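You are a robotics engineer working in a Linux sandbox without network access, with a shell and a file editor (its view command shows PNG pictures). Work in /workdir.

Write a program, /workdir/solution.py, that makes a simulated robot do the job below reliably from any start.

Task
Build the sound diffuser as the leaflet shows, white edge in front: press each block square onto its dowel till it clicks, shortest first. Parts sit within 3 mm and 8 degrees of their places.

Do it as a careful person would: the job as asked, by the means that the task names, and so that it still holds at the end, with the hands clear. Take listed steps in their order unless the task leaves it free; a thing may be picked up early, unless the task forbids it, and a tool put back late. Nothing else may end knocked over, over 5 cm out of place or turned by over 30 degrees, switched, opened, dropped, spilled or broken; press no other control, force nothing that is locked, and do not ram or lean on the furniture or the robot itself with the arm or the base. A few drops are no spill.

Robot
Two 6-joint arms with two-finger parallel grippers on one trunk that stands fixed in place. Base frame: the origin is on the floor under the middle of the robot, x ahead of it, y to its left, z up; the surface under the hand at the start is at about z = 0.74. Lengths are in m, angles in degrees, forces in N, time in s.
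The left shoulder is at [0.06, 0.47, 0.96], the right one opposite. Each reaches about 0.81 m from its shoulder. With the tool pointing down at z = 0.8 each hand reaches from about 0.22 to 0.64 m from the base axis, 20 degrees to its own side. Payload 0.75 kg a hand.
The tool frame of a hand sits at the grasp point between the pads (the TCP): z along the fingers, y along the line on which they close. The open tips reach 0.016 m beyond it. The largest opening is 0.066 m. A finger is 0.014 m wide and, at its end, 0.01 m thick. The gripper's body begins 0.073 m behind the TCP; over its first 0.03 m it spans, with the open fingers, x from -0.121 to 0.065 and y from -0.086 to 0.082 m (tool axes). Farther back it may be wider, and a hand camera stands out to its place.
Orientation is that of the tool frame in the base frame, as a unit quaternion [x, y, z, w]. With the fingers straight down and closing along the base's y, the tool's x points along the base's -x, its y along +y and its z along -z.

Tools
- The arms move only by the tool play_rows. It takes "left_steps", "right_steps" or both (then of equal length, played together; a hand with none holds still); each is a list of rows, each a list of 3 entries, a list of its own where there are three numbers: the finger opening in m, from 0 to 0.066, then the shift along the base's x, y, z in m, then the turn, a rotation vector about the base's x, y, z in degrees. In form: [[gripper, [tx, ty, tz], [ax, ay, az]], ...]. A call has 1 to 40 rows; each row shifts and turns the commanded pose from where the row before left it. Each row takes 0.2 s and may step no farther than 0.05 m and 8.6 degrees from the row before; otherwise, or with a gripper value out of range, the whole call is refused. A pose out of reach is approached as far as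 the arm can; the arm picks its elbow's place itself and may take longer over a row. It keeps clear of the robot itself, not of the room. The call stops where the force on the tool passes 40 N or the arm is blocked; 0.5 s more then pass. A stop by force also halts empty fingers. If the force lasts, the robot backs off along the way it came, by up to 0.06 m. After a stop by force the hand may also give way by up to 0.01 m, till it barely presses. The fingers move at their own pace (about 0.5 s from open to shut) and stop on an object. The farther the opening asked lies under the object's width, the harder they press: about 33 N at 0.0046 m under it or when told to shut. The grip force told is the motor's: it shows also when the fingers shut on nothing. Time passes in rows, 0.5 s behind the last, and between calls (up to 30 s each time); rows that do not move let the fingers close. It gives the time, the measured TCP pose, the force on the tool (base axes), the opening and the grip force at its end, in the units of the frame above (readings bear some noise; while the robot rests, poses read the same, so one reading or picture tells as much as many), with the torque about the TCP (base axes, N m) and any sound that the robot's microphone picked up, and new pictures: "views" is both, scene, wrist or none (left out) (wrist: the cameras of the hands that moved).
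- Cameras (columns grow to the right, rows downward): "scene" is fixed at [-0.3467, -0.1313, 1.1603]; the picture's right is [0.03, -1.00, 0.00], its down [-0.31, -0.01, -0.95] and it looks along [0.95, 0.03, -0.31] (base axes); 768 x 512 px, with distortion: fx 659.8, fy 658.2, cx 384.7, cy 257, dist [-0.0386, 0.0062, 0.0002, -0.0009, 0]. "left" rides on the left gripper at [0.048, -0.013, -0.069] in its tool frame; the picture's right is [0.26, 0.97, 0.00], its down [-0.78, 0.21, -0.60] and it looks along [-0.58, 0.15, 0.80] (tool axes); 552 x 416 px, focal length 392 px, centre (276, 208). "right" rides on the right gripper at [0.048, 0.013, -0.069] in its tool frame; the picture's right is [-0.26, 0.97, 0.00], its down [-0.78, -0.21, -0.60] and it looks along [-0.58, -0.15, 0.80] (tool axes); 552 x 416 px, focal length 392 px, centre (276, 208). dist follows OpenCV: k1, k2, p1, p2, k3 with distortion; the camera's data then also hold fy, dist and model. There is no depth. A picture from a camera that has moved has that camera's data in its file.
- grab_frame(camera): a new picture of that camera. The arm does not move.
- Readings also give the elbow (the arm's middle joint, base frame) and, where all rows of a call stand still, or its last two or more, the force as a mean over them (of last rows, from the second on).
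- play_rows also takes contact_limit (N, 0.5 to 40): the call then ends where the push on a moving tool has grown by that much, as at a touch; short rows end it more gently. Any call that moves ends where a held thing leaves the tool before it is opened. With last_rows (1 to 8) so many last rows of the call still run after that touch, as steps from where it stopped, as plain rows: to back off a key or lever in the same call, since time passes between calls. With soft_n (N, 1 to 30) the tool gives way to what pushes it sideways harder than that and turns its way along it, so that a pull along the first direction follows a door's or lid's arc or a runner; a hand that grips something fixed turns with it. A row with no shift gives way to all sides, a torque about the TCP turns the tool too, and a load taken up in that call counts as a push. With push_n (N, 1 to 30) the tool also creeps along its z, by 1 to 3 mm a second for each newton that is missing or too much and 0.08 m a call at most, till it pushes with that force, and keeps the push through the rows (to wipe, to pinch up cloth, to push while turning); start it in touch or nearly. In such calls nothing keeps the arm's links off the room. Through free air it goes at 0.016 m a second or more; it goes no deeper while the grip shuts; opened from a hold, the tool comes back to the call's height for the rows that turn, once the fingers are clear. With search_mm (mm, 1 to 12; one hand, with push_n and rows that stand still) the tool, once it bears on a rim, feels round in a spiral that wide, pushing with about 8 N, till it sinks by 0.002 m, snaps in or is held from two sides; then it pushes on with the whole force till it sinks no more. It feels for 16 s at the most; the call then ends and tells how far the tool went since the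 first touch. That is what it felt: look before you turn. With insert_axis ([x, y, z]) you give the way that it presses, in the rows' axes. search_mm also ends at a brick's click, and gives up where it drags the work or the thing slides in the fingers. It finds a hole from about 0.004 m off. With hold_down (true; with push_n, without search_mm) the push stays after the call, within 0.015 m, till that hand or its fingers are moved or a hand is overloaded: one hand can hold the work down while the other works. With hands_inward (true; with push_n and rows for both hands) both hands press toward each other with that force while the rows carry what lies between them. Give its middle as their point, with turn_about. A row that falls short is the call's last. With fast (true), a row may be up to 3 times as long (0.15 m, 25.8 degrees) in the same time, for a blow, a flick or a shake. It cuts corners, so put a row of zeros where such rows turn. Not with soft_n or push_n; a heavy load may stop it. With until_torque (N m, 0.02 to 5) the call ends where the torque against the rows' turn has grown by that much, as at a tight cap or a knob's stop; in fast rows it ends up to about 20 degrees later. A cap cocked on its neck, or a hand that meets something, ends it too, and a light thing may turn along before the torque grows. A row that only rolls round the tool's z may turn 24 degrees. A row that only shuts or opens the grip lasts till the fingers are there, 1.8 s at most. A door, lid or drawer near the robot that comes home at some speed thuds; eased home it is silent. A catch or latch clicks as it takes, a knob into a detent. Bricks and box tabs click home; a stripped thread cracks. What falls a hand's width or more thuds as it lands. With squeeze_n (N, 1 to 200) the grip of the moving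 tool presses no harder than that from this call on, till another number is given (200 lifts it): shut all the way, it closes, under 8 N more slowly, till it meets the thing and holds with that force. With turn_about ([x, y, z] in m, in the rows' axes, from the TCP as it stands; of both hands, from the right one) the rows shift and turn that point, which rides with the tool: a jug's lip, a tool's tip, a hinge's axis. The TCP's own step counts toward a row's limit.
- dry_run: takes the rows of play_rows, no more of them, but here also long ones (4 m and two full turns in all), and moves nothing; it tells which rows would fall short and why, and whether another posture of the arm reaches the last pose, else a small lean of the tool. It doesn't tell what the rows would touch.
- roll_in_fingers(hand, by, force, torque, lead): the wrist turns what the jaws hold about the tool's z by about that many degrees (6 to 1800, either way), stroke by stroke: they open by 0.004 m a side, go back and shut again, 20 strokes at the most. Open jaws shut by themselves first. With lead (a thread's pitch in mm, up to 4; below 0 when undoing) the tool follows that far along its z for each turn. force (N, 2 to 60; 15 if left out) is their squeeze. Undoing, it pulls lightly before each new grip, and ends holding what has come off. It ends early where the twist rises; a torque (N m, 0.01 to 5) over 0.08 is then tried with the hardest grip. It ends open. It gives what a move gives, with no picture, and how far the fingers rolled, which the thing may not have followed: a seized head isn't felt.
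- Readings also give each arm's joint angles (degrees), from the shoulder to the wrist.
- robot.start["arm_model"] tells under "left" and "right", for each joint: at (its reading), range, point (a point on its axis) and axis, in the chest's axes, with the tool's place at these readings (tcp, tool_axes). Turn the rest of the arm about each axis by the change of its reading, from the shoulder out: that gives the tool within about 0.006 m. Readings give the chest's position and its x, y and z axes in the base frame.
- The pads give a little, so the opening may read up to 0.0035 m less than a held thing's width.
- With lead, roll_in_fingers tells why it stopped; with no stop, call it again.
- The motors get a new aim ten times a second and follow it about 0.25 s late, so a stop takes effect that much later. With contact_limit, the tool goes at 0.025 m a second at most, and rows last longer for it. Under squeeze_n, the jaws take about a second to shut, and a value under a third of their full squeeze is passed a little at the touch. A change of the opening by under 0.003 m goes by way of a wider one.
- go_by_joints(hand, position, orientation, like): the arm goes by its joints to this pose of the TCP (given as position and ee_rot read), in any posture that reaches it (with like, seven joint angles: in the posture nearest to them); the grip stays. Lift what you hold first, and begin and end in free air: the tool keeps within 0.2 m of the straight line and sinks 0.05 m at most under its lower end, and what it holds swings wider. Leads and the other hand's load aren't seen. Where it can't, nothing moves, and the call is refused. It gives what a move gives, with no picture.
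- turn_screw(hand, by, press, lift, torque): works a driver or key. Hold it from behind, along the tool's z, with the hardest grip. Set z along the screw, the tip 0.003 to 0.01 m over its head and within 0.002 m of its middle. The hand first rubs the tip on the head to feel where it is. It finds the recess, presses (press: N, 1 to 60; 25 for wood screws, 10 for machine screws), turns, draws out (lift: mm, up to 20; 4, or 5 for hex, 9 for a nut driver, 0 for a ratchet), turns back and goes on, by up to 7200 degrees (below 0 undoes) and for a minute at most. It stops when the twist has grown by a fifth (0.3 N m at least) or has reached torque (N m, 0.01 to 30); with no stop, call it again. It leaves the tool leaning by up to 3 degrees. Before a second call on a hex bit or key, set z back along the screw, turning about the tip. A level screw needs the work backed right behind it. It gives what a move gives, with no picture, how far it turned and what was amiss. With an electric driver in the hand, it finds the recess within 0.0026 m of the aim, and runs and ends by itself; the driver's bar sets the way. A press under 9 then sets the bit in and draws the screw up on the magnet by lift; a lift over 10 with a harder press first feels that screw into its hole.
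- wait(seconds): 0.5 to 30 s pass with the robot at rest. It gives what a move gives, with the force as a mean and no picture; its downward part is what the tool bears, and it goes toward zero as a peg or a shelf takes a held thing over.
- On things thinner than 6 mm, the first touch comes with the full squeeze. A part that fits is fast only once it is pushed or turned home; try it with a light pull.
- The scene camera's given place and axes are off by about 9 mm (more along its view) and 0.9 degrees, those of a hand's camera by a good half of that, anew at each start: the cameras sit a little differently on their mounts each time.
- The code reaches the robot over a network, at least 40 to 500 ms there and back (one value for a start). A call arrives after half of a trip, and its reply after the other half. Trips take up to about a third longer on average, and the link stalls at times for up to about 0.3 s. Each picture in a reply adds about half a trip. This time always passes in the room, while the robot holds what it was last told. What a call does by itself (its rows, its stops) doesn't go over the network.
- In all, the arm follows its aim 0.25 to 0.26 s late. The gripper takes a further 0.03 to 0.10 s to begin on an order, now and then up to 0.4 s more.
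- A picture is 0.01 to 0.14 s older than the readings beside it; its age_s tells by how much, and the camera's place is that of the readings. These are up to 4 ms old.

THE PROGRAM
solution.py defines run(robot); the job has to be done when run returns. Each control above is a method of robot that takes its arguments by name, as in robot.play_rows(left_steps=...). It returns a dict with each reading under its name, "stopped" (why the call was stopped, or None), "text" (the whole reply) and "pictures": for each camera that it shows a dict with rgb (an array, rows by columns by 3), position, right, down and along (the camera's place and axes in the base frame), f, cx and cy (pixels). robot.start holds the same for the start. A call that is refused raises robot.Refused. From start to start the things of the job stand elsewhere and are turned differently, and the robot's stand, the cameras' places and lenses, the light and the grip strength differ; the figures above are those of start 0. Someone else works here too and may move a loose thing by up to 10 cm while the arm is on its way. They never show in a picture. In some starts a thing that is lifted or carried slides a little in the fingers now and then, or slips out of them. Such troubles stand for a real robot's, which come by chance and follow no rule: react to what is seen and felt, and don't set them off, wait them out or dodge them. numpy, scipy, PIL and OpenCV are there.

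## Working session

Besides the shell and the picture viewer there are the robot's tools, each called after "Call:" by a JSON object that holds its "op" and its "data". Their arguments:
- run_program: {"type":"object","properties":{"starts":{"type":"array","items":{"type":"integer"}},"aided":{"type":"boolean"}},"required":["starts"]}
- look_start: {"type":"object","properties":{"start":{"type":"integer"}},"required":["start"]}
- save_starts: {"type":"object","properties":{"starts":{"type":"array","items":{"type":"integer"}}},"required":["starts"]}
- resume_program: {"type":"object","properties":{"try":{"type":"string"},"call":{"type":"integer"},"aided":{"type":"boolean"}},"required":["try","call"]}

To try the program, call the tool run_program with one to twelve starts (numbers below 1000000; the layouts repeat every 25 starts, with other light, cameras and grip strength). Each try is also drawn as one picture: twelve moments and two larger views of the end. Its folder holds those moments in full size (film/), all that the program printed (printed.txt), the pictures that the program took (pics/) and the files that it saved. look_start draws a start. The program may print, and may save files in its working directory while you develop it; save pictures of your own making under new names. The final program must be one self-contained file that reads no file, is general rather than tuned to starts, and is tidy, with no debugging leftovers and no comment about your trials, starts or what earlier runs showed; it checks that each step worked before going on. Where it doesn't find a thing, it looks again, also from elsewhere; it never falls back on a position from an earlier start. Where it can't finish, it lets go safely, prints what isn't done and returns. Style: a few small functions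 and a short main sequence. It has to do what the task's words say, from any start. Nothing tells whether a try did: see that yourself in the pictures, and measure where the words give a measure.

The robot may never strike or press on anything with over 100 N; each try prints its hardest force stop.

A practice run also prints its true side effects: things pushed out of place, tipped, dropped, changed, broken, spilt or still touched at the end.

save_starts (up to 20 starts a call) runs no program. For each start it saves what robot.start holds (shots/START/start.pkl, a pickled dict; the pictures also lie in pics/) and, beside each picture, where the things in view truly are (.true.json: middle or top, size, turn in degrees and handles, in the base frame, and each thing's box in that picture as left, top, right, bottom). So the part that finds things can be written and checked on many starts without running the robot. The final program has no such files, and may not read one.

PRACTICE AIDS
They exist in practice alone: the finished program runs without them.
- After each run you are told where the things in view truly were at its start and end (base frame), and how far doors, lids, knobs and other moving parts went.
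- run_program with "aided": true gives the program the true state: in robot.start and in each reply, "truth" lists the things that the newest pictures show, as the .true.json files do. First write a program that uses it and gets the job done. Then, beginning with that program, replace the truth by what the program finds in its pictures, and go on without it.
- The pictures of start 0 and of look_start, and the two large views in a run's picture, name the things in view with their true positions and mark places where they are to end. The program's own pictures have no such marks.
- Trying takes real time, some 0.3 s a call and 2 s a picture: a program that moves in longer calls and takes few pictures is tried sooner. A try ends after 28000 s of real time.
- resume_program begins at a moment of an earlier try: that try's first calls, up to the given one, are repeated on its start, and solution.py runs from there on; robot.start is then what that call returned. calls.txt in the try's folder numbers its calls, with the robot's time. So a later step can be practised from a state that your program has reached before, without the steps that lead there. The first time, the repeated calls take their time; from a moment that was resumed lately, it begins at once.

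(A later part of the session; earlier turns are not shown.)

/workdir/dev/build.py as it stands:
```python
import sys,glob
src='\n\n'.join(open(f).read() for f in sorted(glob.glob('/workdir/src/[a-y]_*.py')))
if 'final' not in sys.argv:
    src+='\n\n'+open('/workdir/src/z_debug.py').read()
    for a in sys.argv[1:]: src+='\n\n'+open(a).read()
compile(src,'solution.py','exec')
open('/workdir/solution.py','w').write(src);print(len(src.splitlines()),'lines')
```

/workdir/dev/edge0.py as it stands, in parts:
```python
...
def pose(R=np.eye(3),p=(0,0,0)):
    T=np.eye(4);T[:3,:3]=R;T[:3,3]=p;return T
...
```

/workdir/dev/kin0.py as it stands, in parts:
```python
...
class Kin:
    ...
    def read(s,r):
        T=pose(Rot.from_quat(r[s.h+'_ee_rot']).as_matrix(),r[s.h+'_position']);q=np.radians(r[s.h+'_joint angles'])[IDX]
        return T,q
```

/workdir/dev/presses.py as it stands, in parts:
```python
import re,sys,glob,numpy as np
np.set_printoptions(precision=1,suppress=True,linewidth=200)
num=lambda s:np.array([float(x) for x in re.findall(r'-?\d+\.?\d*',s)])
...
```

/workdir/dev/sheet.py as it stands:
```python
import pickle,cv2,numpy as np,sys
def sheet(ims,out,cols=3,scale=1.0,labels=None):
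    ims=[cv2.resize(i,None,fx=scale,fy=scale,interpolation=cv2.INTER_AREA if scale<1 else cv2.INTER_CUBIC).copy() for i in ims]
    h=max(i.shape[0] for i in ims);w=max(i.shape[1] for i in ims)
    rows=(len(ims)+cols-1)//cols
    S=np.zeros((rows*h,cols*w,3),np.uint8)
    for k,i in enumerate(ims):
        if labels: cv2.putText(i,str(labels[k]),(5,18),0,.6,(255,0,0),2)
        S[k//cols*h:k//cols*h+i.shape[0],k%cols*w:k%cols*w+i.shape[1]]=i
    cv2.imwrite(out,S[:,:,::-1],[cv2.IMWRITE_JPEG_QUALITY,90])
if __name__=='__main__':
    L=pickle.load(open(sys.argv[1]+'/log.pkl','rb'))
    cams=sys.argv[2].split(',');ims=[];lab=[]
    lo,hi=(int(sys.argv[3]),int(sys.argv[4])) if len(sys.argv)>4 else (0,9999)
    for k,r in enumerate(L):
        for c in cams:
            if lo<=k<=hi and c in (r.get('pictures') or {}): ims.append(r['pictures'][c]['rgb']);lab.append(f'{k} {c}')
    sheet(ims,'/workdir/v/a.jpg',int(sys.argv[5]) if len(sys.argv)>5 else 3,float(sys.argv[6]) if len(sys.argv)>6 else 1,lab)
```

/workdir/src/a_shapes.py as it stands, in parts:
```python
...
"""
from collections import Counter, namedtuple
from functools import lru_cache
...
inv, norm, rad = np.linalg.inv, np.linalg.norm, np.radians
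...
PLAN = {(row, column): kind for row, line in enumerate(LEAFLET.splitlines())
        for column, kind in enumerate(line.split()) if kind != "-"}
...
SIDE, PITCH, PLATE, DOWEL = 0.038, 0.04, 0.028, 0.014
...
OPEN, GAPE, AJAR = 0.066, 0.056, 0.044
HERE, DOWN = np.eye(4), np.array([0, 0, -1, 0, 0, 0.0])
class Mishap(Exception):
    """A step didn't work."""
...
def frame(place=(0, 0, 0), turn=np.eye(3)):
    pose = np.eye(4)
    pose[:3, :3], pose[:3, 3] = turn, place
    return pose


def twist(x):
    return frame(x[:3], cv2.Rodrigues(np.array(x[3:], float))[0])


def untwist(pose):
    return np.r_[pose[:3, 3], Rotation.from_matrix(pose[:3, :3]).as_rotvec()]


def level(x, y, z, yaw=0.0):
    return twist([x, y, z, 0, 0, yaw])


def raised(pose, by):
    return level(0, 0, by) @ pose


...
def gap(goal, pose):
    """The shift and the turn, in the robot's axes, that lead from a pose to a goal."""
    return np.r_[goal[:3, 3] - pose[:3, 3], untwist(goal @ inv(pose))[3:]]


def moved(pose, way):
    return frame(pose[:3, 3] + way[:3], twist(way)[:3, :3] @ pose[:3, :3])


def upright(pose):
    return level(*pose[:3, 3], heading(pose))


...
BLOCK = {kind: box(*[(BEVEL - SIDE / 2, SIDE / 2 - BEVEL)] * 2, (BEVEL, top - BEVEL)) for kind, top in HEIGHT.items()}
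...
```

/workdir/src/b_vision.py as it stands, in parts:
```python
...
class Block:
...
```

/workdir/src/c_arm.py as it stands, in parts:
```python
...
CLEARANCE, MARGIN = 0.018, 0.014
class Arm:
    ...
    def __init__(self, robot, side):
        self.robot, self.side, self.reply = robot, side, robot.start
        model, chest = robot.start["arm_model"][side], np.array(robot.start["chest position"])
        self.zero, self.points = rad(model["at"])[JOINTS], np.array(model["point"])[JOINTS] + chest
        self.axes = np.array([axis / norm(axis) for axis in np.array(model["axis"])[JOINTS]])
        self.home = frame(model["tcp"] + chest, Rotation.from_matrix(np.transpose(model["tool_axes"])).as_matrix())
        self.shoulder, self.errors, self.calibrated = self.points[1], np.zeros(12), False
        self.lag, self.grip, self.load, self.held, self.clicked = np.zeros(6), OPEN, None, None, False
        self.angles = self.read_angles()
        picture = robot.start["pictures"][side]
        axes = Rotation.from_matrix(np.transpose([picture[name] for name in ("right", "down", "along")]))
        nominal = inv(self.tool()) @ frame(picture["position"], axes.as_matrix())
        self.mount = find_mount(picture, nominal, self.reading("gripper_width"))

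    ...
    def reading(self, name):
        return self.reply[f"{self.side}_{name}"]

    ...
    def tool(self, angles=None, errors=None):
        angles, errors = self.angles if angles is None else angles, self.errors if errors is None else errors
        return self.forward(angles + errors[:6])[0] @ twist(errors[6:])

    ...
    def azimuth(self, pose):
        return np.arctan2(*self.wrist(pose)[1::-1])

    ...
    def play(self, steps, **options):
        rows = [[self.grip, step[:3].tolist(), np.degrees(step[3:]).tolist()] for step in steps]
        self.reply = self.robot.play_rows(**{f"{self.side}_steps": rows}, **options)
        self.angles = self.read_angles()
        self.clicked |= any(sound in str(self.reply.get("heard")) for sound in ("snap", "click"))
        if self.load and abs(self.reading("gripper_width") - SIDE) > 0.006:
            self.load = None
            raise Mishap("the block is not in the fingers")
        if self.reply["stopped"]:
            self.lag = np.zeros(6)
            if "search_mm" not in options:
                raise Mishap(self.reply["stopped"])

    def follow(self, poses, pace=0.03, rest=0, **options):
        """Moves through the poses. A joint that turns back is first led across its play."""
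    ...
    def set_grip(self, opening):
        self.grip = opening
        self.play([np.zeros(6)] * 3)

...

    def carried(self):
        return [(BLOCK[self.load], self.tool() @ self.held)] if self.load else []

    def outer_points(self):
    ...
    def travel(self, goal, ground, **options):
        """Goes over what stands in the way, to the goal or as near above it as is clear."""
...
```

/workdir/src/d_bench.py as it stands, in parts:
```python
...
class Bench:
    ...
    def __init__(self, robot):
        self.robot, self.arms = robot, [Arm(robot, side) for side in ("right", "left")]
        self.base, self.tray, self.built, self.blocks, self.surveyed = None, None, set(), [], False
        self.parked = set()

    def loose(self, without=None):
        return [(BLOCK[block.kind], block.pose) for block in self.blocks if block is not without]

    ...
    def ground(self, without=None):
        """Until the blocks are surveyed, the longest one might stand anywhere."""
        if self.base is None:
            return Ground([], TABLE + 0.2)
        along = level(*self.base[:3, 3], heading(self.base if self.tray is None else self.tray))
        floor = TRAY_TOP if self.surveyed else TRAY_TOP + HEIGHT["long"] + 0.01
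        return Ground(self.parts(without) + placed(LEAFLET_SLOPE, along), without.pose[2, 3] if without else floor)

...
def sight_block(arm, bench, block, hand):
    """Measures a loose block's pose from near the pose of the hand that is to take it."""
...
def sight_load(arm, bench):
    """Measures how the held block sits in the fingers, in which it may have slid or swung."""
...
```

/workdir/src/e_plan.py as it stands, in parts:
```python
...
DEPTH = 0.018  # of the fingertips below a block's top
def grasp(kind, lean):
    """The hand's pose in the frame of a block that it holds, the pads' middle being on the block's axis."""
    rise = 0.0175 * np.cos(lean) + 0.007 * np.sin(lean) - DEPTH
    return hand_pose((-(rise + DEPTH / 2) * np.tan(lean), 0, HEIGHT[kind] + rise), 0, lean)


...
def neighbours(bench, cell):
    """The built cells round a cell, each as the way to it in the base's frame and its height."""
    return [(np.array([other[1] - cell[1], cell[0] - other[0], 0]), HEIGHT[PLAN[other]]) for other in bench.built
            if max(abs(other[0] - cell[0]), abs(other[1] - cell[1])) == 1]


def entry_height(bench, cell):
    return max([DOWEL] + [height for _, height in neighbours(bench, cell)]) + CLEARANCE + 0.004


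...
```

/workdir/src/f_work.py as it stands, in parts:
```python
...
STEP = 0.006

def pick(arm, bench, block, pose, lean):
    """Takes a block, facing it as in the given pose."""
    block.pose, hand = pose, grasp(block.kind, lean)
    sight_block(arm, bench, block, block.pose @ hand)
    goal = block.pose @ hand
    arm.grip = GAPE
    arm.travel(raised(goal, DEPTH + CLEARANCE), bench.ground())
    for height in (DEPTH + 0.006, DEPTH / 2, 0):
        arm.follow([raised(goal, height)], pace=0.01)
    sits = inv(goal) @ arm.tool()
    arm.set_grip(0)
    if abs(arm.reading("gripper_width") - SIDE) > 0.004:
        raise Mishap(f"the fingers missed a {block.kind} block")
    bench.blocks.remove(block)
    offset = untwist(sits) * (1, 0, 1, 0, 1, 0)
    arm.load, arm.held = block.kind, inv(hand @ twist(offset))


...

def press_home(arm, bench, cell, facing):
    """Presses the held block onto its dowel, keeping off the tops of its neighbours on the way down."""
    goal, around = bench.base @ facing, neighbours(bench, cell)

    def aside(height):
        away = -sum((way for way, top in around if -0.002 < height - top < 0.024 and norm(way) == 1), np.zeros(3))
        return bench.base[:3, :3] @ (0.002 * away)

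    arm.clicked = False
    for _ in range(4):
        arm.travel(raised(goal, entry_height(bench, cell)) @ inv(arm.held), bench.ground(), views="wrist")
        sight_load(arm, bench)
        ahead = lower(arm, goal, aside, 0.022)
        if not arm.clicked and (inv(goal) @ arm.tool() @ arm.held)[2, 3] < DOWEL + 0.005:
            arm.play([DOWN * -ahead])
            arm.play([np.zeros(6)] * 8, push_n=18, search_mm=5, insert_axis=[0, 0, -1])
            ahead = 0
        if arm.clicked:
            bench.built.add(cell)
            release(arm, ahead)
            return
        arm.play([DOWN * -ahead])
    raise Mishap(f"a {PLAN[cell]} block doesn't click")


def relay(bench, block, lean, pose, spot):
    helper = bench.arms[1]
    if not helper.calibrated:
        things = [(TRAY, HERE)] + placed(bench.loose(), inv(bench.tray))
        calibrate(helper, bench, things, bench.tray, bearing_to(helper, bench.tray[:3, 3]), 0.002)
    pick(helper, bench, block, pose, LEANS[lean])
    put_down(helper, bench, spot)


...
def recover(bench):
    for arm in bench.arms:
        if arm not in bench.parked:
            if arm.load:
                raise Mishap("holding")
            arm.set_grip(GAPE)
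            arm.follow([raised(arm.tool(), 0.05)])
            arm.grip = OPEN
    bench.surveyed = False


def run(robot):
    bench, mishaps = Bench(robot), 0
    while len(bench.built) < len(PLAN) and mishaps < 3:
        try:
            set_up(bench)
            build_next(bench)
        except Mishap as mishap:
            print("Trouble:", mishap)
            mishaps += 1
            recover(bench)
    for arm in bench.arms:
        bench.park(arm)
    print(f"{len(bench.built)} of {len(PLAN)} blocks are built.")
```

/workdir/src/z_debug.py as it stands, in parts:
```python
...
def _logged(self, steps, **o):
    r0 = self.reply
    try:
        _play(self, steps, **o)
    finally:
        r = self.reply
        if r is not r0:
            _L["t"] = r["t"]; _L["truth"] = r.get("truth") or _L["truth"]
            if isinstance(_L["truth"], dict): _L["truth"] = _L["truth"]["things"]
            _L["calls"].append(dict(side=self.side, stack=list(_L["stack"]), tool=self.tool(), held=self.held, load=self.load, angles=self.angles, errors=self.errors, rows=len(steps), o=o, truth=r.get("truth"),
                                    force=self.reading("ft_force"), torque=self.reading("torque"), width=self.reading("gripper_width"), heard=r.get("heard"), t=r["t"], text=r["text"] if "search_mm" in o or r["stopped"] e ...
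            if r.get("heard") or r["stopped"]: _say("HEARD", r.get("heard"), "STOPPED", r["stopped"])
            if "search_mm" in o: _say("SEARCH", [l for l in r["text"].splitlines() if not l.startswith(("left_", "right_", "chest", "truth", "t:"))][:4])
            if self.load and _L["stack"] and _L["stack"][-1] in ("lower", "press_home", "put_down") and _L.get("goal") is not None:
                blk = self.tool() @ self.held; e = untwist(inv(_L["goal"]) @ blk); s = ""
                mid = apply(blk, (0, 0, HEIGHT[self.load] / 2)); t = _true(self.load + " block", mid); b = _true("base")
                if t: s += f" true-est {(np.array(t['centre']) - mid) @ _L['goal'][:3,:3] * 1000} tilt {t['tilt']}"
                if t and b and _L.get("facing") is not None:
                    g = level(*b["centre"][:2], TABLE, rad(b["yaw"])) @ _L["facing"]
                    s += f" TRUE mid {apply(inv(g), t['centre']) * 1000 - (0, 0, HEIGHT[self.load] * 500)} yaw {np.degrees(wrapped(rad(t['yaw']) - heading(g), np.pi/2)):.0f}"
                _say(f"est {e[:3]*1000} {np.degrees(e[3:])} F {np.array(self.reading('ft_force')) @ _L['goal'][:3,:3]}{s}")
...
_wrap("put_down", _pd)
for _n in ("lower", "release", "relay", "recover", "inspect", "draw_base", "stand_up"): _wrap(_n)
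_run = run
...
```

```bash
cd /workdir && awk -F'[][ ]' '$2>=236 && $2<=262' runs/015_start13/log.txt | sed 's/  */ /g' | cut -c1-330 | grep -v picture
```

```text
[236 t=479] relay 
[236 t=479] pick left tall (431.0 206.6 749.0 y45.4 t0.0) lean 16
[236 t=479] sight_block 
[238 t=489] -> (439.7 203.4 749.3 y45.8 t0.0) true-est [-4.7 -2.4 -0.8] yaw -0.8 tilt 0
[243 t=496] put_down (483.4 66.0 749.0 y-44.0 t0.0)
[244 t=499] HEARD None STOPPED stopped in row 9 (left hand): the held thing left the tool; the commanded pose is now the measured one
[244 t=499] MISHAP the block is not in the fingers
[244 t=499] recover 
[246 t=502] survey 
[249 t=515] -> missing {} tray (434.7 159.5 740.0 y-44.0 t0.0)
[249 t=515] relay 
[249 t=515] pick left tall (418.5 204.9 749.0 y-41.4 t0.0) lean 16
[249 t=515] sight_block 
[251 t=527] -> (425.4 201.7 749.0 y-41.2 t0.0) true-est [-3.4 -1.7 -0.5] yaw -0.8 tilt 0
[256 t=535] put_down (483.4 66.0 749.0 y-44.0 t0.0)
[257 t=537] HEARD None STOPPED stopped in row 9 (left hand): the held thing left the tool; the commanded pose is now the measured one
[257 t=537] MISHAP the block is not in the fingers
[257 t=537] recover 
[259 t=540] survey 
[262 t=553] -> missing {} tray (434.7 159.5 740.0 y-44.0 t0.0)
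[262 t=553] relay 
[262 t=553] pick left tall (480.5 157.9 749.0 y46.4 t0.0) lean 16
[262 t=553] sight_block 
```

```bash
cd /workdir && cat > dev/calls.py <<'E'
from lib import *
np.set_printoptions(precision=1)
run,lo,hi=sys.argv[1],int(sys.argv[2]),int(sys.argv[3]);kind=sys.argv[4] if len(sys.argv)>4 else ''
L=pickle.load(open(f'runs/{run}/log.pkl','rb'))
for i,c in enumerate(L['calls'],1):
    if lo<=i<=hi:
        T=c['truth'] or [];T=T['things'] if isinstance(T,dict) else T;p=c['tool'][:3,3]
        T=sorted([t for t in T if kind in t['name'] and 'block' in t['name']],key=lambda t:norm(np.array(t['centre'][:2])-p[:2]))[:1]
        print(i,c['side'][0],'/'.join(c['stack'][-2:]),'rows',c['rows'],p*1000,'F',np.array(c['force']),'T',np.array(c['torque'])*10,'w %.1f'%(c['width']*1000),c['heard'] or '',*[f"{t['name'][:5]} {t['centre']} y{t['yaw']:.0f} t{t['tilt']}" for t in T])
E
grep -n "pop" runs/015*/log.txt | cut -c1-100; python dev/calls.py 015_start10 38 44 short; python dev/calls.py 015_start10 112 119 low;  python dev/calls.py 015_start3 93 101 low; python dev/calls.py 015_start13 238 246 tall;python dev/calls.py 015_start13 252 258 tall
```

```text
runs/015_start10/log.txt:71:[42 t=102]      HEARD pop STOPPED None
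runs/015_start10/log.txt:171:[116 t=221]      HEARD pop STOPPED None
runs/015_start10/log.txt:322:[232 t=413]    HEARD pop STOPPED stopped in row 8 (right hand): it sank
runs/015_start10/log.txt:323:[232 t=413]    SEARCH ["right joints allow a turn about the tool's z of
runs/015_start10/log.txt:369:[267 t=467]    HEARD pop STOPPED None
runs/015_start10/log.txt:370:[267 t=467]    SEARCH ["right joints allow a turn about the tool's z of
runs/015_start3/log.txt:145:[98 t=183]      HEARD pop STOPPED None
38 r press_home/lower rows 2 [ 528.5 -176.7  805.6] F [-5.8 -3.2  0.9] T [-0.3  0.6  0.3] w 37.1  short [0.528, -0.171, 0.793] y-47 t1
39 r press_home/lower rows 2 [ 529.3 -176.   799. ] F [-7.3 -3.   1.7] T [-1.1  0.5  0.3] w 37.1  short [0.529, -0.171, 0.787] y-47 t1
40 r press_home/lower rows 1 [ 529.9 -176.1  793.7] F [-5.9 -4.   3.2] T [-1.3  1.1  1.3] w 37.1 snap short [0.529, -0.171, 0.781] y-47 t1
41 r press_home/release rows 1 [ 529.5 -176.2  793.2] F [-3.4 -1.9 -1.6] T [-0.8 -1.1  1.5] w 37.1  short [0.529, -0.171, 0.781] y-47 t1
42 r press_home/release rows 3 [ 529.3 -176.3  793.3] F [-3.6 -1.1  0.7] T [ 0.5 -0.6  0.3] w 44.0 pop short [0.529, -0.171, 0.78] y-47 t0
43 r press_home/release rows 4 [ 532.2 -175.7  832. ] F [ 0.6 -0.6 -3.9] T [ 0.3 -0.2  0.5] w 44.0  short [0.529, -0.171, 0.78] y-47 t0
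44 r sight_base rows 8 [ 519.5 -293.9  855.3] F [ 6.8  2.2 -2.6] T [ 0.4 -0.5 -0.4] w 66.0  short [0.529, -0.171, 0.78] y-47 t0
112 r press_home/lower rows 1 [ 583.4 -178.6  830.8] F [-0.3  0.2  2.2] T [-0.8  0.5 -0.6] w 37.0  low b [0.585, -0.171, 0.806] y-47 t1
113 r press_home/lower rows 1 [ 583.5 -179.9  822.8] F [-0.6  0.1  1.5] T [-0.5 -0.1 -0.2] w 37.0  low b [0.585, -0.173, 0.798] y-47 t1
114 r press_home/lower rows 1 [ 583.6 -180.1  818.7] F [-4.6 -2.4  3.2] T [ 0.3 -0.9  0. ] w 37.0  low b [0.585, -0.173, 0.794] y-47 t1
115 r press_home/lower rows 2 [ 584.5 -179.7  818.2] F [-6.7 -4.9  8.5] T [2.6 5.1 3.4] w 37.0 snap low b [0.585, -0.173, 0.793] y-47 t0
116 r press_home/release rows 1 [ 583.4 -179.7  818.4] F [-3.2 -0.7 -1.5] T [ 2.3 -1.7  0.5] w 37.0 pop low b [0.584, -0.173, 0.793] y-47 t0
117 r press_home/release rows 3 [ 581.8 -180.   817.9] F [-1.8 -1.2  0.4] T [ 0.  -0.6 -0.3] w 44.0  low b [0.584, -0.173, 0.793] y-47 t0
118 r press_home/release rows 4 [ 585.  -177.9  854.2] F [ 0.2  0.2 -3.6] T [ 0.5 -0.8  0.1] w 44.0  low b [0.584, -0.173, 0.793] y-47 t0
119 r sight_base rows 9 [ 513.2 -274.4  856.9] F [ 5.9  3.  -1.2] T [-0.6  0.6 -0.5] w 65.9  low b [0.584, -0.173, 0.793] y-47 t0
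93 r press_home/lower rows 2 [ 673.7 -158.1  831. ] F [1.9 0.1 1.7] T [-0.5  0.7  0.7] w 37.1  low b [0.673, -0.146, 0.807] y-51 t1
94 r press_home/lower rows 1 [ 673.2 -156.8  826.4] F [1.9 1.1 2.3] T [-0.1  1.1 -0.3] w 37.1  low b [0.672, -0.145, 0.803] y-51 t1
95 r press_home/lower rows 1 [ 673.2 -156.5  819.9] F [-1.2  0.4  1.8] T [-0.5  0.5 -0.1] w 37.1  low b [0.672, -0.145, 0.796] y-51 t1
96 r press_home/lower rows 2 [ 673.7 -156.   817.1] F [-8.2 -4.4  4.8] T [-1.4  3.  -0.8] w 37.1 snap low b [0.673, -0.144, 0.793] y-51 t0
97 r press_home/release rows 1 [ 673.8 -155.9  817.3] F [-8.1 -3.9 -0.3] T [ 1.9 -1.5 -0.8] w 36.9  low b [0.673, -0.144, 0.793] y-51 t0
98 r press_home/release rows 3 [ 673.3 -156.8  816.3] F [-5.9 -2.8  0.5] T [ 0.2 -1.2  0.5] w 43.8 pop low b [0.673, -0.144, 0.793] y-51 t0
99 r press_home/release rows 4 [ 674.8 -156.5  848.4] F [-0.6 -1.1 -3.8] T [ 0. -1.  0.] w 43.8  low b [0.673, -0.144, 0.793] y-51 t0
100 r sight_base rows 9 [ 562.8 -146.3  860.1] F [ 8.3  5.7 -2.1] T [ 0.6 -0.5  0.4] w 66.0  low b [0.673, -0.144, 0.793] y-51 t0
101 r pick/sight_block rows 13 [417.7  18.3 838.6] F [-4.7 -7.1  1.6] T [ 0.6 -0.3 -0.3] w 66.0  low b [0.447, 0.05, 0.774] y-46 t0
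238 l pick/sight_block rows 15 [408.4 173.9 851.8] F [-4.4  4.5 -0.4] T [-0.6  0.6 -0.7] w 66.1  tall  [0.435, 0.201, 0.786] y-45 t0
239 l relay/pick rows 7 [439.2 199.6 865.3] F [ 3.4 -3.7 -1.5] T [0.1 0.7 0.8] w 56.1  tall  [0.435, 0.201, 0.786] y-45 t0
240 l relay/pick rows 3 [436.4 201.6 845.3] F [ 1.4 -0.8  1.1] T [ 0.3  0.6 -0.1] w 56.1  tall  [0.435, 0.201, 0.786] y-45 t0
241 l relay/pick rows 2 [436.9 200.6 833.7] F [ 0.2 -0.8  2.2] T [ 0.2  0.9 -0.1] w 56.1  tall  [0.435, 0.201, 0.786] y-45 t0
242 l relay/pick rows 1 [438.  202.2 825.2] F [ 1.  -0.7  2.2] T [ 0.5  0.6 -0.3] w 56.1  tall  [0.435, 0.201, 0.786] y-45 t0
243 l relay/pick rows 3 [437.6 202.2 823.8] F [ 2.7 -2.8  4.8] T [-0.5  0.3  0.2] w 37.1  tall  [0.434, 0.202, 0.787] y-44 t0
244 l relay/put_down rows 24 [440.4 194.7 916.5] F [ 3.1 -3.1 -1.1] T [-0.2 -0.5 -0.6] w 0.1  tall  [0.422, 0.2, 0.786] y-42 t0
245 l recover rows 3 [440.4 195.5 916.6] F [0.1 0.2 0. ] T [ 0.4 -0.1 -0.1] w 56.0  tall  [0.422, 0.2, 0.786] y-42 t0
246 l recover rows 3 [442.6 195.8 974.3] F [ 0.4  0.1 -3. ] T [-0.3 -0.6  0.2] w 56.0  tall  [0.422, 0.2, 0.786] y-42 t0
252 l relay/pick rows 8 [423.4 203.1 859.6] F [-4.2  3.4  0.8] T [-0.8 -0.2  0.6] w 56.0  tall  [0.422, 0.2, 0.786] y-42 t0
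253 l relay/pick rows 3 [422.9 203.3 850.7] F [-1.3 -0.2  2.4] T [-0.1 -0.3  0.2] w 56.0  tall  [0.422, 0.2, 0.786] y-42 t0
254 l relay/pick rows 2 [423.3 204.  834.6] F [-0.2  0.1  2.3] T [ 0.9  0.6 -0.7] w 56.0  tall  [0.422, 0.2, 0.786] y-42 t0
255 l relay/pick rows 2 [422.5 204.9 824.5] F [ 0.5 -0.6  2.3] T [ 0.9  0.7 -0.6] w 56.0  tall  [0.422, 0.2, 0.786] y-42 t0
256 l relay/pick rows 3 [422.1 204.8 824. ] F [ 0.  -0.5  4.4] T [1.5 0.2 0.3] w 37.3  tall  [0.423, 0.2, 0.787] y-42 t0
257 l relay/put_down rows 16 [434.4 189.6 915.6] F [ 4.9 -4.6 -0.7] T [0.4 0.7 0.1] w 0.1  tall  [0.422, 0.208, 0.786] y-40 t0
258 l recover rows 3 [433.6 190.2 915.8] F [-1.   0.5 -0.7] T [ 0.1 -0.7 -0.1] w 56.0  tall  [0.422, 0.208, 0.786] y-40 t0
```

```bash
cd /workdir && python - <<'E'
def sub(f,a,b,n=1):
    s=open(f).read();assert a in s,(f,a);open(f,'w').write(s.replace(a,b))
sub('src/c_arm.py','''self.load, self.held, self.clicked = np.zeros(6), OPEN, None, None, False''','''self.load, self.held, self.sounds = np.zeros(6), OPEN, None, None, []''')
sub('src/c_arm.py','''        self.clicked |= any(sound in str(self.reply.get("heard")) for sound in ("snap", "click"))
''','''        self.sounds += re.findall("snap|pop", str(self.reply.get("heard")))
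''')
sub('src/c_arm.py','''    def carried(self):
        return [(BLOCK[self.load], self.tool() @ self.held)] if self.load else []
''','''    def height_over(self, goal):
        return (inv(goal) @ self.tool() @ self.held)[2, 3]

    def clicked(self):
        """A block snaps as it takes hold, and pops as it comes loose."""
        return self.sounds[-1:] == ["snap"]
''')
sub('src/a_shapes.py','from collections','import re\nfrom collections')
s=open('src/f_work.py').read()
i,j=s.index('def pick('),s.index('def relay(')
s=s[:i]+'''def close_on(arm, kind, pose, hand):
    """Comes down on a block and grips it, the hand having the given pose in the block's frame."""
    goal, arm.grip = pose @ hand, GAPE
    for height in (DEPTH + 0.006, DEPTH / 2, 0):
        arm.follow([raised(goal, height)], pace=0.01)
    offset = untwist(inv(goal) @ arm.tool()) * (1, 0, 1, 0, 1, 0)
    arm.set_grip(0)
    if abs(arm.reading("gripper_width") - SIDE) > 0.004:
        raise Mishap(f"the fingers missed a {kind} block")
    arm.load, arm.held = kind, inv(hand @ twist(offset))


def pick(arm, bench, block, pose, lean):
    """Takes a block, facing it as in the given pose."""
    block.pose, hand = pose, grasp(block.kind, lean)
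    sight_block(arm, bench, block, block.pose @ hand)
    arm.grip = GAPE
    arm.travel(raised(block.pose @ hand, DEPTH + CLEARANCE), bench.ground())
    close_on(arm, block.kind, block.pose, hand)
    bench.blocks.remove(block)
    bench.vacated = block.pose


def lower(arm, goal, ledges, firm):
    """Lowers the held block by steps till it clicks or bears on something. Gives how far the command is ahead.

    Each ledge is a height at which the block may catch, and how far aside to aim in order to pass it.
    """
    ahead, waits = 0, Counter()
    outward = level(0, 0, 0, arm.azimuth(arm.tool()))[:3, :3]
    while True:
        block, height = arm.tool() @ arm.held, arm.height_over(goal)
        ledge = max((top for top in ledges if top < height + 0.001), default=-1)
        limit = firm if height < 0.006 else 0.0045 if height < ledge + 0.0015 else 0.012
        if ahead > limit or height < -0.015 or height < 0.004 and arm.clicked():
            return ahead
        way = gap(level(*ledges.get(ledge, (0, 0, 0))) @ raised(goal, height), block)
        forth, sideways, _ = way[:3] @ outward
        step = STEP
        if height < ledge + 0.008 and abs(sideways) > 0.0013 and waits[ledge] < 3:
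            waits[ledge], step, forth = waits[ledge] + 1, 0, 0
        way = np.r_[outward @ (0.55 * forth, 0.85 * sideways, -step), 0.5 * way[3:] * (step > 0)]
        arm.follow([moved(block, way) @ inv(arm.held)], pace=0.008)
        ahead = max(0, ahead + step + arm.height_over(goal) - height)
        if arm.height_over(goal) > 0.004 and arm.clicked():
            arm.sounds.append("other")


def release(arm, ahead):
    """Takes most of the push off, opens the fingers a little and draws them up."""
    if ahead > 0.006:
        arm.play([DOWN * (0.005 - ahead)])
    arm.load = None
    arm.set_grip(AJAR + 0.006)
    arm.follow([raised(arm.tool(), DEPTH + 0.015)], pace=0.012)
    arm.grip = OPEN


def put_down(arm, bench, spot):
    arm.travel(raised(spot, CLEARANCE) @ inv(arm.held), bench.ground(), views="wrist")
    sight_load(arm, bench)
    arm.sounds.clear()
    ahead = lower(arm, spot, {}, 0.004)
    block = Block(arm.load, upright(arm.tool() @ arm.held))
    release(arm, ahead)
    bench.blocks.append(block)


def press_home(arm, bench, cell, facing):
    """Presses the held block onto its dowel till it clicks. Where it catches, it is lifted and lowered anew."""
    goal, ledges = bench.base @ facing, {}
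    for way, top in neighbours(bench, cell):
        ledges[top] = ledges.get(top, 0) - 0.001 * bench.base[:3, :3] @ way / norm(way) ** 3
    ledges[DOWEL] = level(0, 0, 0, arm.azimuth(arm.tool()))[:3, 0] * -0.0007
    arm.sounds.clear()
    for attempt in range(8):
        if attempt % 4 == 0:
            arm.travel(raised(goal, entry_height(bench, cell)) @ inv(arm.held), bench.ground(), views="wrist")
            sight_load(arm, bench)
        ahead = lower(arm, goal, ledges, 0.02)
        if not arm.clicked() and arm.height_over(goal) < DOWEL + (0.002 if attempt % 4 == 3 else -0.0008):
            arm.play([DOWN * -ahead])
            arm.play([np.zeros(6)] * 6, push_n=14, search_mm=2.5, insert_axis=[0, 0, -1])
            ahead = 0.0
        if arm.clicked() and arm.height_over(goal) < 0.004:
            return ahead
        arm.play([DOWN * -ahead])
        arm.follow([raised(arm.tool(), 0.012)], pace=0.008)
    raise Mishap(f"a {PLAN[cell]} block doesn't click")


def leave_fast(arm, bench, cell, facing, ahead):
    """Lets go of a block that has clicked. If it comes loose at that, it is pressed again."""
    goal = bench.base @ facing
    bench.built.add(cell)
    for _ in range(4):
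        hand = inv(arm.held)
        release(arm, ahead)
        if arm.clicked():
            return
        close_on(arm, PLAN[cell], goal, hand)
        ahead = lower(arm, goal, {}, 0.014)
    release(arm, ahead)


'''+s[j:]
s=s.replace('    press_home(arm, bench, cell, facing)\n','    leave_fast(arm, bench, cell, facing, press_home(arm, bench, cell, facing))\n')
s=s.replace('''            if arm.load:
                raise Mishap("holding")
''','''            if arm.load:
                arm.follow([raised(arm.tool(), 0.02)])
                put_down(arm, bench, bench.vacated)
''').replace('mishaps < 3','mishaps < 8')
open('src/f_work.py','w').write(s)
sub('src/d_bench.py','self.parked = set()','self.parked, self.vacated = set(), None')
sub('src/z_debug.py','rows=len(steps), o=o,','rows=len(steps), steps=np.array(steps), lag=self.lag, o=o,')
sub('src/z_debug.py','"lower", "release",','"lower", "release", "leave_fast", "close_on",')
E
python dev/build.py
```

```text
1129 lines
```

Call:
{"op": "run_program", "data": {"starts": [10,1,2,4,7,14,17,24], "aided": true}}

```text
start 10: the program ran to its end; ended at 641 s after 384 calls; force stops 0; side effects: none; picture: runs/016_start10/film.png
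truly, at the start (base frame, m): diffuser base middle [0.555, -0.228, 0.761], turned -47.0 degrees; low block middle [0.337, 0.059, 0.774], turned -45.0 degrees; short block middle [0.288, 0.011, 0.761], turned -45.0 degrees; tall block middle [0.386, 0.108, 0.786], turned -45.0 degrees; short block middle [0.337, -0.038, 0.761], turned -45.0 degrees; long block middle [0.435, 0.157, 0.799], turned -45.0 degrees; low block middle [0.386, 0.011, 0.774], turned -45.0 degrees; long block middle [0.484, 0.108, 0.799], turned -45.0 degrees; short block middle [0.386, -0.087, 0.761], turned -45.0 degrees; tall block middle [0.435, 0.059, 0.786], turned -45.0 degrees; long block middle [0.532, 0.059, 0.799], turned -45.0 degrees; tall block middle [0.484, 0.011, 0.786], turned -45.0 degrees; tall block middle [0.532, -0.038, 0.786], turned -45.0 degrees; low block middle [0.435, -0.038, 0.774], turned -45.0 degrees; short block middle [0.435, -0.136, 0.761], turned -45.0 degrees; low block middle [0.484, -0.087, 0.774], turned -45.0 degrees
truly, at the end (base frame, m): diffuser base middle [0.555, -0.228, 0.761], turned -47.0 degrees; low block middle [0.47, -0.225, 0.793], turned -47.0 degrees; short block middle [0.498, -0.255, 0.781], turned -137.0 degrees; tall block middle [0.525, -0.284, 0.806], turned -47.0 degrees; short block middle [0.552, -0.313, 0.781], turned -47.0 degrees; long block middle [0.5, -0.198, 0.818], turned -47.0 degrees; low block middle [0.554, -0.257, 0.793], turned -48.0 degrees; long block middle [0.582, -0.286, 0.818], turned -47.0 degrees; short block middle [0.529, -0.171, 0.781], turned -47.0 degrees; tall block middle [0.556, -0.2, 0.806], turned -47.0 degrees; long block middle [0.584, -0.229, 0.818], turned -47.0 degrees; tall block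 middle [0.611, -0.259, 0.806], turned -47.0 degrees; tall block middle [0.558, -0.144, 0.806], turned -47.0 degrees; low block middle [0.586, -0.173, 0.793], turned -47.0 degrees; short block middle [0.613, -0.202, 0.781], turned -47.0 degrees; low block middle [0.64, -0.231, 0.793], turned -47.0 degrees
15 of 15 blocks are built.

start 1: the program ran to its end; ended at 800 s after 444 calls; force stops 0; side effects: none; picture: runs/016_start1/film.png
truly, at the start (base frame, m): diffuser base middle [0.554, -0.143, 0.761], turned -57.0 degrees; low block middle [0.332, 0.137, 0.774], turned -45.0 degrees; short block middle [0.283, 0.088, 0.761], turned -45.0 degrees; tall block middle [0.38, 0.186, 0.786], turned -45.0 degrees; short block middle [0.332, 0.04, 0.761], turned -45.0 degrees; long block middle [0.429, 0.235, 0.799], turned -45.0 degrees; low block middle [0.381, 0.089, 0.774], turned -45.0 degrees; long block middle [0.478, 0.187, 0.799], turned -45.0 degrees; short block middle [0.381, -0.009, 0.761], turned -45.0 degrees; tall block middle [0.429, 0.138, 0.786], turned -45.0 degrees; long block middle [0.527, 0.138, 0.799], turned -45.0 degrees; tall block middle [0.478, 0.089, 0.786], turned -45.0 degrees; tall block middle [0.527, 0.04, 0.786], turned -45.0 degrees; low block middle [0.43, 0.04, 0.774], turned -45.0 degrees; short block middle [0.43, -0.058, 0.761], turned -45.0 degrees; low block middle [0.479, -0.009, 0.774], turned -45.0 degrees
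truly, at the end (base frame, m): diffuser base middle [0.554, -0.143, 0.761], turned -56.0 degrees; low block middle [0.471, -0.126, 0.793], turned -57.0 degrees; short block middle [0.493, -0.16, 0.781], turned 34.0 degrees; tall block middle [0.515, -0.193, 0.806], turned -146.0 degrees; short block middle [0.537, -0.226, 0.781], turned -57.0 degrees; long block middle [0.504, -0.104, 0.818], turned -56.0 degrees; low block middle [0.549, -0.171, 0.793], turned -57.0 degrees; long block middle [0.571, -0.204, 0.818], turned -57.0 degrees; short block middle [0.538, -0.082, 0.781], turned -57.0 degrees; tall block middle [0.56, -0.115, 0.806], turned -147.0 degrees; long block middle [0.582, -0.149, 0.818], turned -57.0 degrees; tall block middle [0.571, -0.06, 0.806], turned -57.0 degrees; tall block middle [0.604, -0.182, 0.806], turned -57.0 degrees; low block middle [0.593, -0.093, 0.793], turned -57.0 degrees; short block middle [0.615, -0.127, 0.781], turned -57.0 degrees; low block middle [0.637, -0.16, 0.793], turned -57.0 degrees
15 of 15 blocks are built.

start 2: the program ran to its end; ended at 845 s after 458 calls; force stops 0; side effects: none; picture: runs/016_start2/film.png
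truly, at the start (base frame, m): diffuser base middle [0.573, -0.13, 0.761], turned -53.0 degrees; low block middle [0.326, 0.128, 0.774], turned -45.0 degrees; short block middle [0.277, 0.08, 0.761], turned -45.0 degrees; tall block middle [0.375, 0.177, 0.786], turned -45.0 degrees; short block middle [0.326, 0.031, 0.761], turned -45.0 degrees; long block middle [0.425, 0.225, 0.799], turned -45.0 degrees; low block middle [0.375, 0.079, 0.774], turned -45.0 degrees; long block middle [0.473, 0.176, 0.799], turned -45.0 degrees; short block middle [0.374, -0.018, 0.761], turned -45.0 degrees; tall block middle [0.424, 0.128, 0.786], turned -45.0 degrees; long block middle [0.521, 0.127, 0.799], turned -45.0 degrees; tall block middle [0.472, 0.079, 0.786], turned -45.0 degrees; tall block middle [0.521, 0.03, 0.786], turned -45.0 degrees; low block middle [0.423, 0.03, 0.774], turned -45.0 degrees; short block middle [0.423, -0.067, 0.761], turned -45.0 degrees; low block middle [0.472, -0.019, 0.774], turned -45.0 degrees
truly, at the end (base frame, m): diffuser base middle [0.56, -0.133, 0.761], turned -56.0 degrees; low block middle [0.476, -0.117, 0.793], turned -56.0 degrees; short block middle [0.499, -0.15, 0.781], turned -146.0 degrees; tall block middle [0.521, -0.183, 0.806], turned -146.0 degrees; short block middle [0.544, -0.216, 0.781], turned -56.0 degrees; long block middle [0.509, -0.094, 0.818], turned -56.0 degrees; low block middle [0.554, -0.16, 0.793], turned -56.0 degrees; long block middle [0.577, -0.193, 0.818], turned -54.0 degrees; short block middle [0.621, -0.115, 0.781], turned -55.0 degrees; tall block middle [0.565, -0.105, 0.806], turned -56.0 degrees; long block middle [0.588, -0.138, 0.818], turned -56.0 degrees; tall block middle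 [0.61, -0.171, 0.806], turned -56.0 degrees; tall block middle [0.576, -0.049, 0.806], turned -56.0 degrees; low block middle [0.598, -0.082, 0.793], turned -56.0 degrees; short block middle [0.543, -0.072, 0.781], turned -56.0 degrees; low block middle [0.643, -0.148, 0.793], turned -57.0 degrees
15 of 15 blocks are built.

start 4: the program ran to its end; ended at 858 s after 449 calls; force stops 0; side effects: none; picture: runs/016_start4/film.png
truly, at the start (base frame, m): diffuser base middle [0.6, -0.128, 0.761], turned -46.0 degrees; low block middle [0.337, 0.13, 0.774], turned -45.0 degrees; short block middle [0.289, 0.081, 0.761], turned -45.0 degrees; tall block middle [0.386, 0.179, 0.786], turned -45.0 degrees; short block middle [0.337, 0.033, 0.761], turned -45.0 degrees; long block middle [0.435, 0.228, 0.799], turned -45.0 degrees; low block middle [0.386, 0.081, 0.774], turned -45.0 degrees; long block middle [0.484, 0.179, 0.799], turned -45.0 degrees; short block middle [0.386, -0.016, 0.761], turned -45.0 degrees; tall block middle [0.435, 0.13, 0.786], turned -45.0 degrees; long block middle [0.532, 0.13, 0.799], turned -45.0 degrees; tall block middle [0.484, 0.081, 0.786], turned -45.0 degrees; tall block middle [0.532, 0.033, 0.786], turned -45.0 degrees; low block middle [0.435, 0.033, 0.774], turned -45.0 degrees; short block middle [0.435, -0.065, 0.761], turned -45.0 degrees; low block middle [0.484, -0.016, 0.774], turned -45.0 degrees
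truly, at the end (base frame, m): diffuser base middle [0.602, -0.127, 0.761], turned -45.0 degrees; low block middle [0.517, -0.127, 0.793], turned -46.0 degrees; tall block middle [0.573, -0.184, 0.806], turned -136.0 degrees; short block middle [0.545, -0.155, 0.781], turned -136.0 degrees; long block middle [0.545, -0.099, 0.818], turned -46.0 degrees; low block middle [0.687, -0.128, 0.793], turned -45.0 degrees; long block middle [0.63, -0.184, 0.818], turned -46.0 degrees; short block middle [0.601, -0.212, 0.781], turned -46.0 degrees; tall block middle [0.602, -0.099, 0.806], turned -46.0 degrees; long block middle [0.63, -0.128, 0.818], turned -46.0 degrees; tall block middle [0.602, -0.043, 0.806], turned -47.0 degrees; tall block middle [0.658, -0.156, 0.806], turned -46.0 degrees; low block middle [0.601, -0.156, 0.793], turned -46.0 degrees; short block middle [0.574, -0.071, 0.781], turned -46.0 degrees; low block middle [0.63, -0.071, 0.793], turned -45.0 degrees; block board middle [0.435, 0.081, 0.744], turned -45.0 degrees
15 of 15 blocks are built.

start 7: the program ran to its end; ended at 700 s after 432 calls; force stops 0; side effects: none; picture: runs/016_start7/film.png
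truly, at the start (base frame, m): diffuser base middle [0.554, -0.149, 0.761], turned -49.0 degrees; low block middle [0.337, 0.13, 0.774], turned -45.0 degrees; tall block middle [0.386, 0.179, 0.786], turned -45.0 degrees; short block middle [0.337, 0.033, 0.761], turned -45.0 degrees; long block middle [0.435, 0.228, 0.799], turned -45.0 degrees; low block middle [0.386, 0.081, 0.774], turned -45.0 degrees; long block middle [0.484, 0.179, 0.799], turned -45.0 degrees; short block middle [0.386, -0.016, 0.761], turned -45.0 degrees; tall block middle [0.435, 0.13, 0.786], turned -45.0 degrees; long block middle [0.532, 0.13, 0.799], turned -45.0 degrees; tall block middle [0.484, 0.081, 0.786], turned -45.0 degrees; tall block middle [0.532, 0.033, 0.786], turned -45.0 degrees; low block middle [0.435, 0.033, 0.774], turned -45.0 degrees; short block middle [0.431, -0.057, 0.761], turned 71.0 degrees; low block middle [0.484, -0.016, 0.774], turned -45.0 degrees; block board middle [0.435, 0.081, 0.744], turned -45.0 degrees
truly, at the end (base frame, m): diffuser base middle [0.554, -0.149, 0.761], turned -49.0 degrees; low block middle [0.469, -0.142, 0.793], turned -49.0 degrees; short block middle [0.53, -0.09, 0.781], turned -49.0 degrees; tall block middle [0.522, -0.203, 0.806], turned -140.0 degrees; short block middle [0.612, -0.124, 0.781], turned -49.0 degrees; long block middle [0.499, -0.116, 0.818], turned -49.0 degrees; low block middle [0.552, -0.177, 0.793], turned -49.0 degrees; long block middle [0.578, -0.207, 0.818], turned -49.0 degrees; short block middle [0.495, -0.173, 0.781], turned -139.0 degrees; tall block middle [0.556, -0.12, 0.806], turned -140.0 degrees; long block middle [0.582, -0.151, 0.818], turned -50.0 degrees; tall block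 middle [0.56, -0.064, 0.806], turned -49.0 degrees; tall block middle [0.608, -0.181, 0.806], turned -50.0 degrees; low block middle [0.586, -0.094, 0.793], turned -49.0 degrees; short block middle [0.548, -0.233, 0.781], turned 131.0 degrees; low block middle [0.638, -0.155, 0.793], turned -50.0 degrees
15 of 15 blocks are built.

start 14: the program ran to its end; ended at 1053 s after 534 calls; force stops 0; side effects: none; picture: runs/016_start14/film.png
truly, at the start (base frame, m): diffuser base middle [0.54, -0.032, 0.761], turned -35.0 degrees; low block middle [0.302, 0.236, 0.774], turned -45.0 degrees; short block middle [0.253, 0.187, 0.761], turned -45.0 degrees; tall block middle [0.351, 0.285, 0.786], turned -45.0 degrees; short block middle [0.302, 0.139, 0.761], turned -45.0 degrees; long block middle [0.4, 0.334, 0.799], turned -45.0 degrees; low block middle [0.351, 0.187, 0.774], turned -45.0 degrees; long block middle [0.448, 0.285, 0.799], turned -45.0 degrees; short block middle [0.351, 0.09, 0.761], turned -45.0 degrees; tall block middle [0.4, 0.236, 0.786], turned -45.0 degrees; long block middle [0.497, 0.236, 0.799], turned -45.0 degrees; tall block middle [0.448, 0.187, 0.786], turned -45.0 degrees; tall block middle [0.497, 0.139, 0.786], turned -45.0 degrees; low block middle [0.4, 0.139, 0.774], turned -45.0 degrees; short block middle [0.412, 0.04, 0.761], turned 134.0 degrees; low block middle [0.448, 0.09, 0.774], turned -45.0 degrees
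truly, at the end (base frame, m): diffuser base middle [0.541, -0.032, 0.761], turned -35.0 degrees; low block middle [0.457, -0.047, 0.793], turned -125.0 degrees; short block middle [0.49, -0.07, 0.781], turned -125.0 degrees; tall block middle [0.601, -0.05, 0.806], turned -125.0 degrees; short block middle [0.556, -0.116, 0.781], turned -35.0 degrees; long block middle [0.48, -0.014, 0.818], turned -35.0 degrees; low block middle [0.546, -0.06, 0.793], turned 55.0 degrees; long block middle [0.579, -0.083, 0.818], turned -35.0 degrees; short block middle [0.591, 0.006, 0.781], turned -35.0 degrees; tall block middle [0.536, -0.004, 0.806], turned -125.0 degrees; long block middle [0.568, -0.027, 0.818], turned -35.0 degrees; tall block middle [0.523, -0.093, 0.806], turned -125.0 degrees; tall block middle [0.525, 0.051, 0.806], turned -35.0 degrees; low block middle [0.624, -0.017, 0.793], turned -35.0 degrees; short block middle [0.503, 0.019, 0.781], turned 145.0 degrees; low block middle [0.558, 0.029, 0.793], turned -35.0 degrees
Trouble: the fingers missed a low block
15 of 15 blocks are built.

start 17: the program ran to its end; ended at 796 s after 425 calls; force stops 0; side effects: none; picture: runs/016_start17/film.png
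truly, at the start (base frame, m): diffuser base middle [0.622, -0.188, 0.761], turned -56.0 degrees; low block middle [0.337, 0.059, 0.774], turned -45.0 degrees; short block middle [0.288, 0.011, 0.761], turned -45.0 degrees; tall block middle [0.386, 0.108, 0.786], turned -45.0 degrees; short block middle [0.337, -0.038, 0.761], turned -45.0 degrees; long block middle [0.435, 0.157, 0.799], turned -45.0 degrees; low block middle [0.386, 0.011, 0.774], turned -45.0 degrees; long block middle [0.484, 0.108, 0.799], turned -45.0 degrees; short block middle [0.386, -0.087, 0.761], turned -45.0 degrees; tall block middle [0.435, 0.059, 0.786], turned -45.0 degrees; long block middle [0.532, 0.059, 0.799], turned -45.0 degrees; tall block middle [0.484, 0.011, 0.786], turned -45.0 degrees; tall block middle [0.532, -0.038, 0.786], turned -45.0 degrees; low block middle [0.435, -0.038, 0.774], turned -45.0 degrees; short block middle [0.435, -0.136, 0.761], turned -45.0 degrees; low block middle [0.484, -0.087, 0.774], turned -45.0 degrees
truly, at the end (base frame, m): diffuser base middle [0.622, -0.189, 0.761], turned -56.0 degrees; low block middle [0.705, -0.205, 0.793], turned -56.0 degrees; short block middle [0.683, -0.172, 0.781], turned 33.0 degrees; tall block middle [0.583, -0.239, 0.806], turned -56.0 degrees; short block middle [0.561, -0.206, 0.781], turned -146.0 degrees; long block middle [0.435, 0.157, 0.799], turned -45.0 degrees; low block middle [0.539, -0.172, 0.793], turned -56.0 degrees; long block middle [0.639, -0.25, 0.818], turned -56.0 degrees; short block middle [0.606, -0.272, 0.781], turned -57.0 degrees; tall block middle [0.627, -0.161, 0.806], turned -56.0 degrees; long block middle [0.65, -0.194, 0.818], turned -57.0 degrees; tall block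 middle [0.638, -0.105, 0.806], turned -56.0 degrees; tall block middle [0.672, -0.227, 0.806], turned -56.0 degrees; low block middle [0.616, -0.217, 0.794], turned -57.0 degrees; short block middle [0.605, -0.128, 0.781], turned -56.0 degrees; low block middle [0.661, -0.139, 0.793], turned -56.0 degrees
Trouble: a long block is not where it was
Trouble: a long block is not where it was
Trouble: a long block is not where it was
Trouble: a long block is not where it was
Trouble: a long block is not where it was
Trouble: a long block is not where it was
Trouble: a long block is not where it was
Trouble: a long block is not where it was
14 of 15 blocks are built.

start 24: the program ran to its end; ended at 444 s after 202 calls; force stops 1, the hardest at 55 N; side effects: none; picture: runs/016_start24/film.png
truly, at the start (base frame, m): diffuser base middle [0.568, -0.082, 0.761], turned -39.0 degrees; low block middle [0.337, 0.201, 0.774], turned -45.0 degrees; short block middle [0.288, 0.152, 0.761], turned -45.0 degrees; tall block middle [0.386, 0.25, 0.786], turned -45.0 degrees; long block middle [0.435, 0.298, 0.799], turned -45.0 degrees; low block middle [0.386, 0.152, 0.774], turned -45.0 degrees; long block middle [0.484, 0.25, 0.799], turned -45.0 degrees; short block middle [0.386, 0.054, 0.761], turned -45.0 degrees; tall block middle [0.435, 0.201, 0.786], turned -45.0 degrees; long block middle [0.532, 0.201, 0.799], turned -45.0 degrees; tall block middle [0.484, 0.152, 0.786], turned -45.0 degrees; tall block middle [0.532, 0.103, 0.786], turned -45.0 degrees; low block middle [0.435, 0.103, 0.774], turned -45.0 degrees; short block middle [0.435, 0.006, 0.761], turned -45.0 degrees; low block middle [0.484, 0.054, 0.774], turned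 -45.0 degrees; block board middle [0.435, 0.152, 0.744], turned -45.0 degrees
truly, at the end (base frame, m): diffuser base middle [0.568, -0.083, 0.761], turned -39.0 degrees; low block middle [0.337, 0.201, 0.774], turned -45.0 degrees; short block middle [0.515, -0.117, 0.781], turned -129.0 degrees; tall block middle [0.386, 0.25, 0.786], turned -45.0 degrees; short block middle [0.577, -0.167, 0.781], turned -39.0 degrees; long block middle [0.435, 0.298, 0.799], turned -45.0 degrees; low block middle [0.571, -0.111, 0.793], turned -39.0 degrees; long block middle [0.484, 0.25, 0.799], turned -45.0 degrees; short block middle [0.621, -0.049, 0.781], turned -39.0 degrees; tall block middle [0.386, 0.164, 0.786], turned -55.0 degrees; long block middle [0.533, 0.201, 0.799], turned -45.0 degrees; tall block middle [0.484, 0.152, 0.786], turned -45.0 degrees; tall block middle [0.533, 0.103, 0.786], turned -45.0 degrees; low block middle [0.653, -0.074, 0.793], turned -39.0 degrees; short block middle [0.534, -0.03, 0.781], turned -39.0 degrees; low block middle [0.59, -0.023, 0.793], turned -39.0 degrees
Trouble: stopped in row 2 (left hand): the force on the tool passed its limit at 55 N (the readings are from after the stop); the commanded pose is now the measured one
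Trouble: no low block can be brought to its dowel
Trouble: no low block can be brought to its dowel
Trouble: no low block can be brought to its dowel
Trouble: no low block can be brought to its dowel
Trouble: no low block can be brought to its dowel
Trouble: no low block can be brought to its dowel
Trouble: no low block can be brought to its dowel
7 of 15 blocks are built.
```

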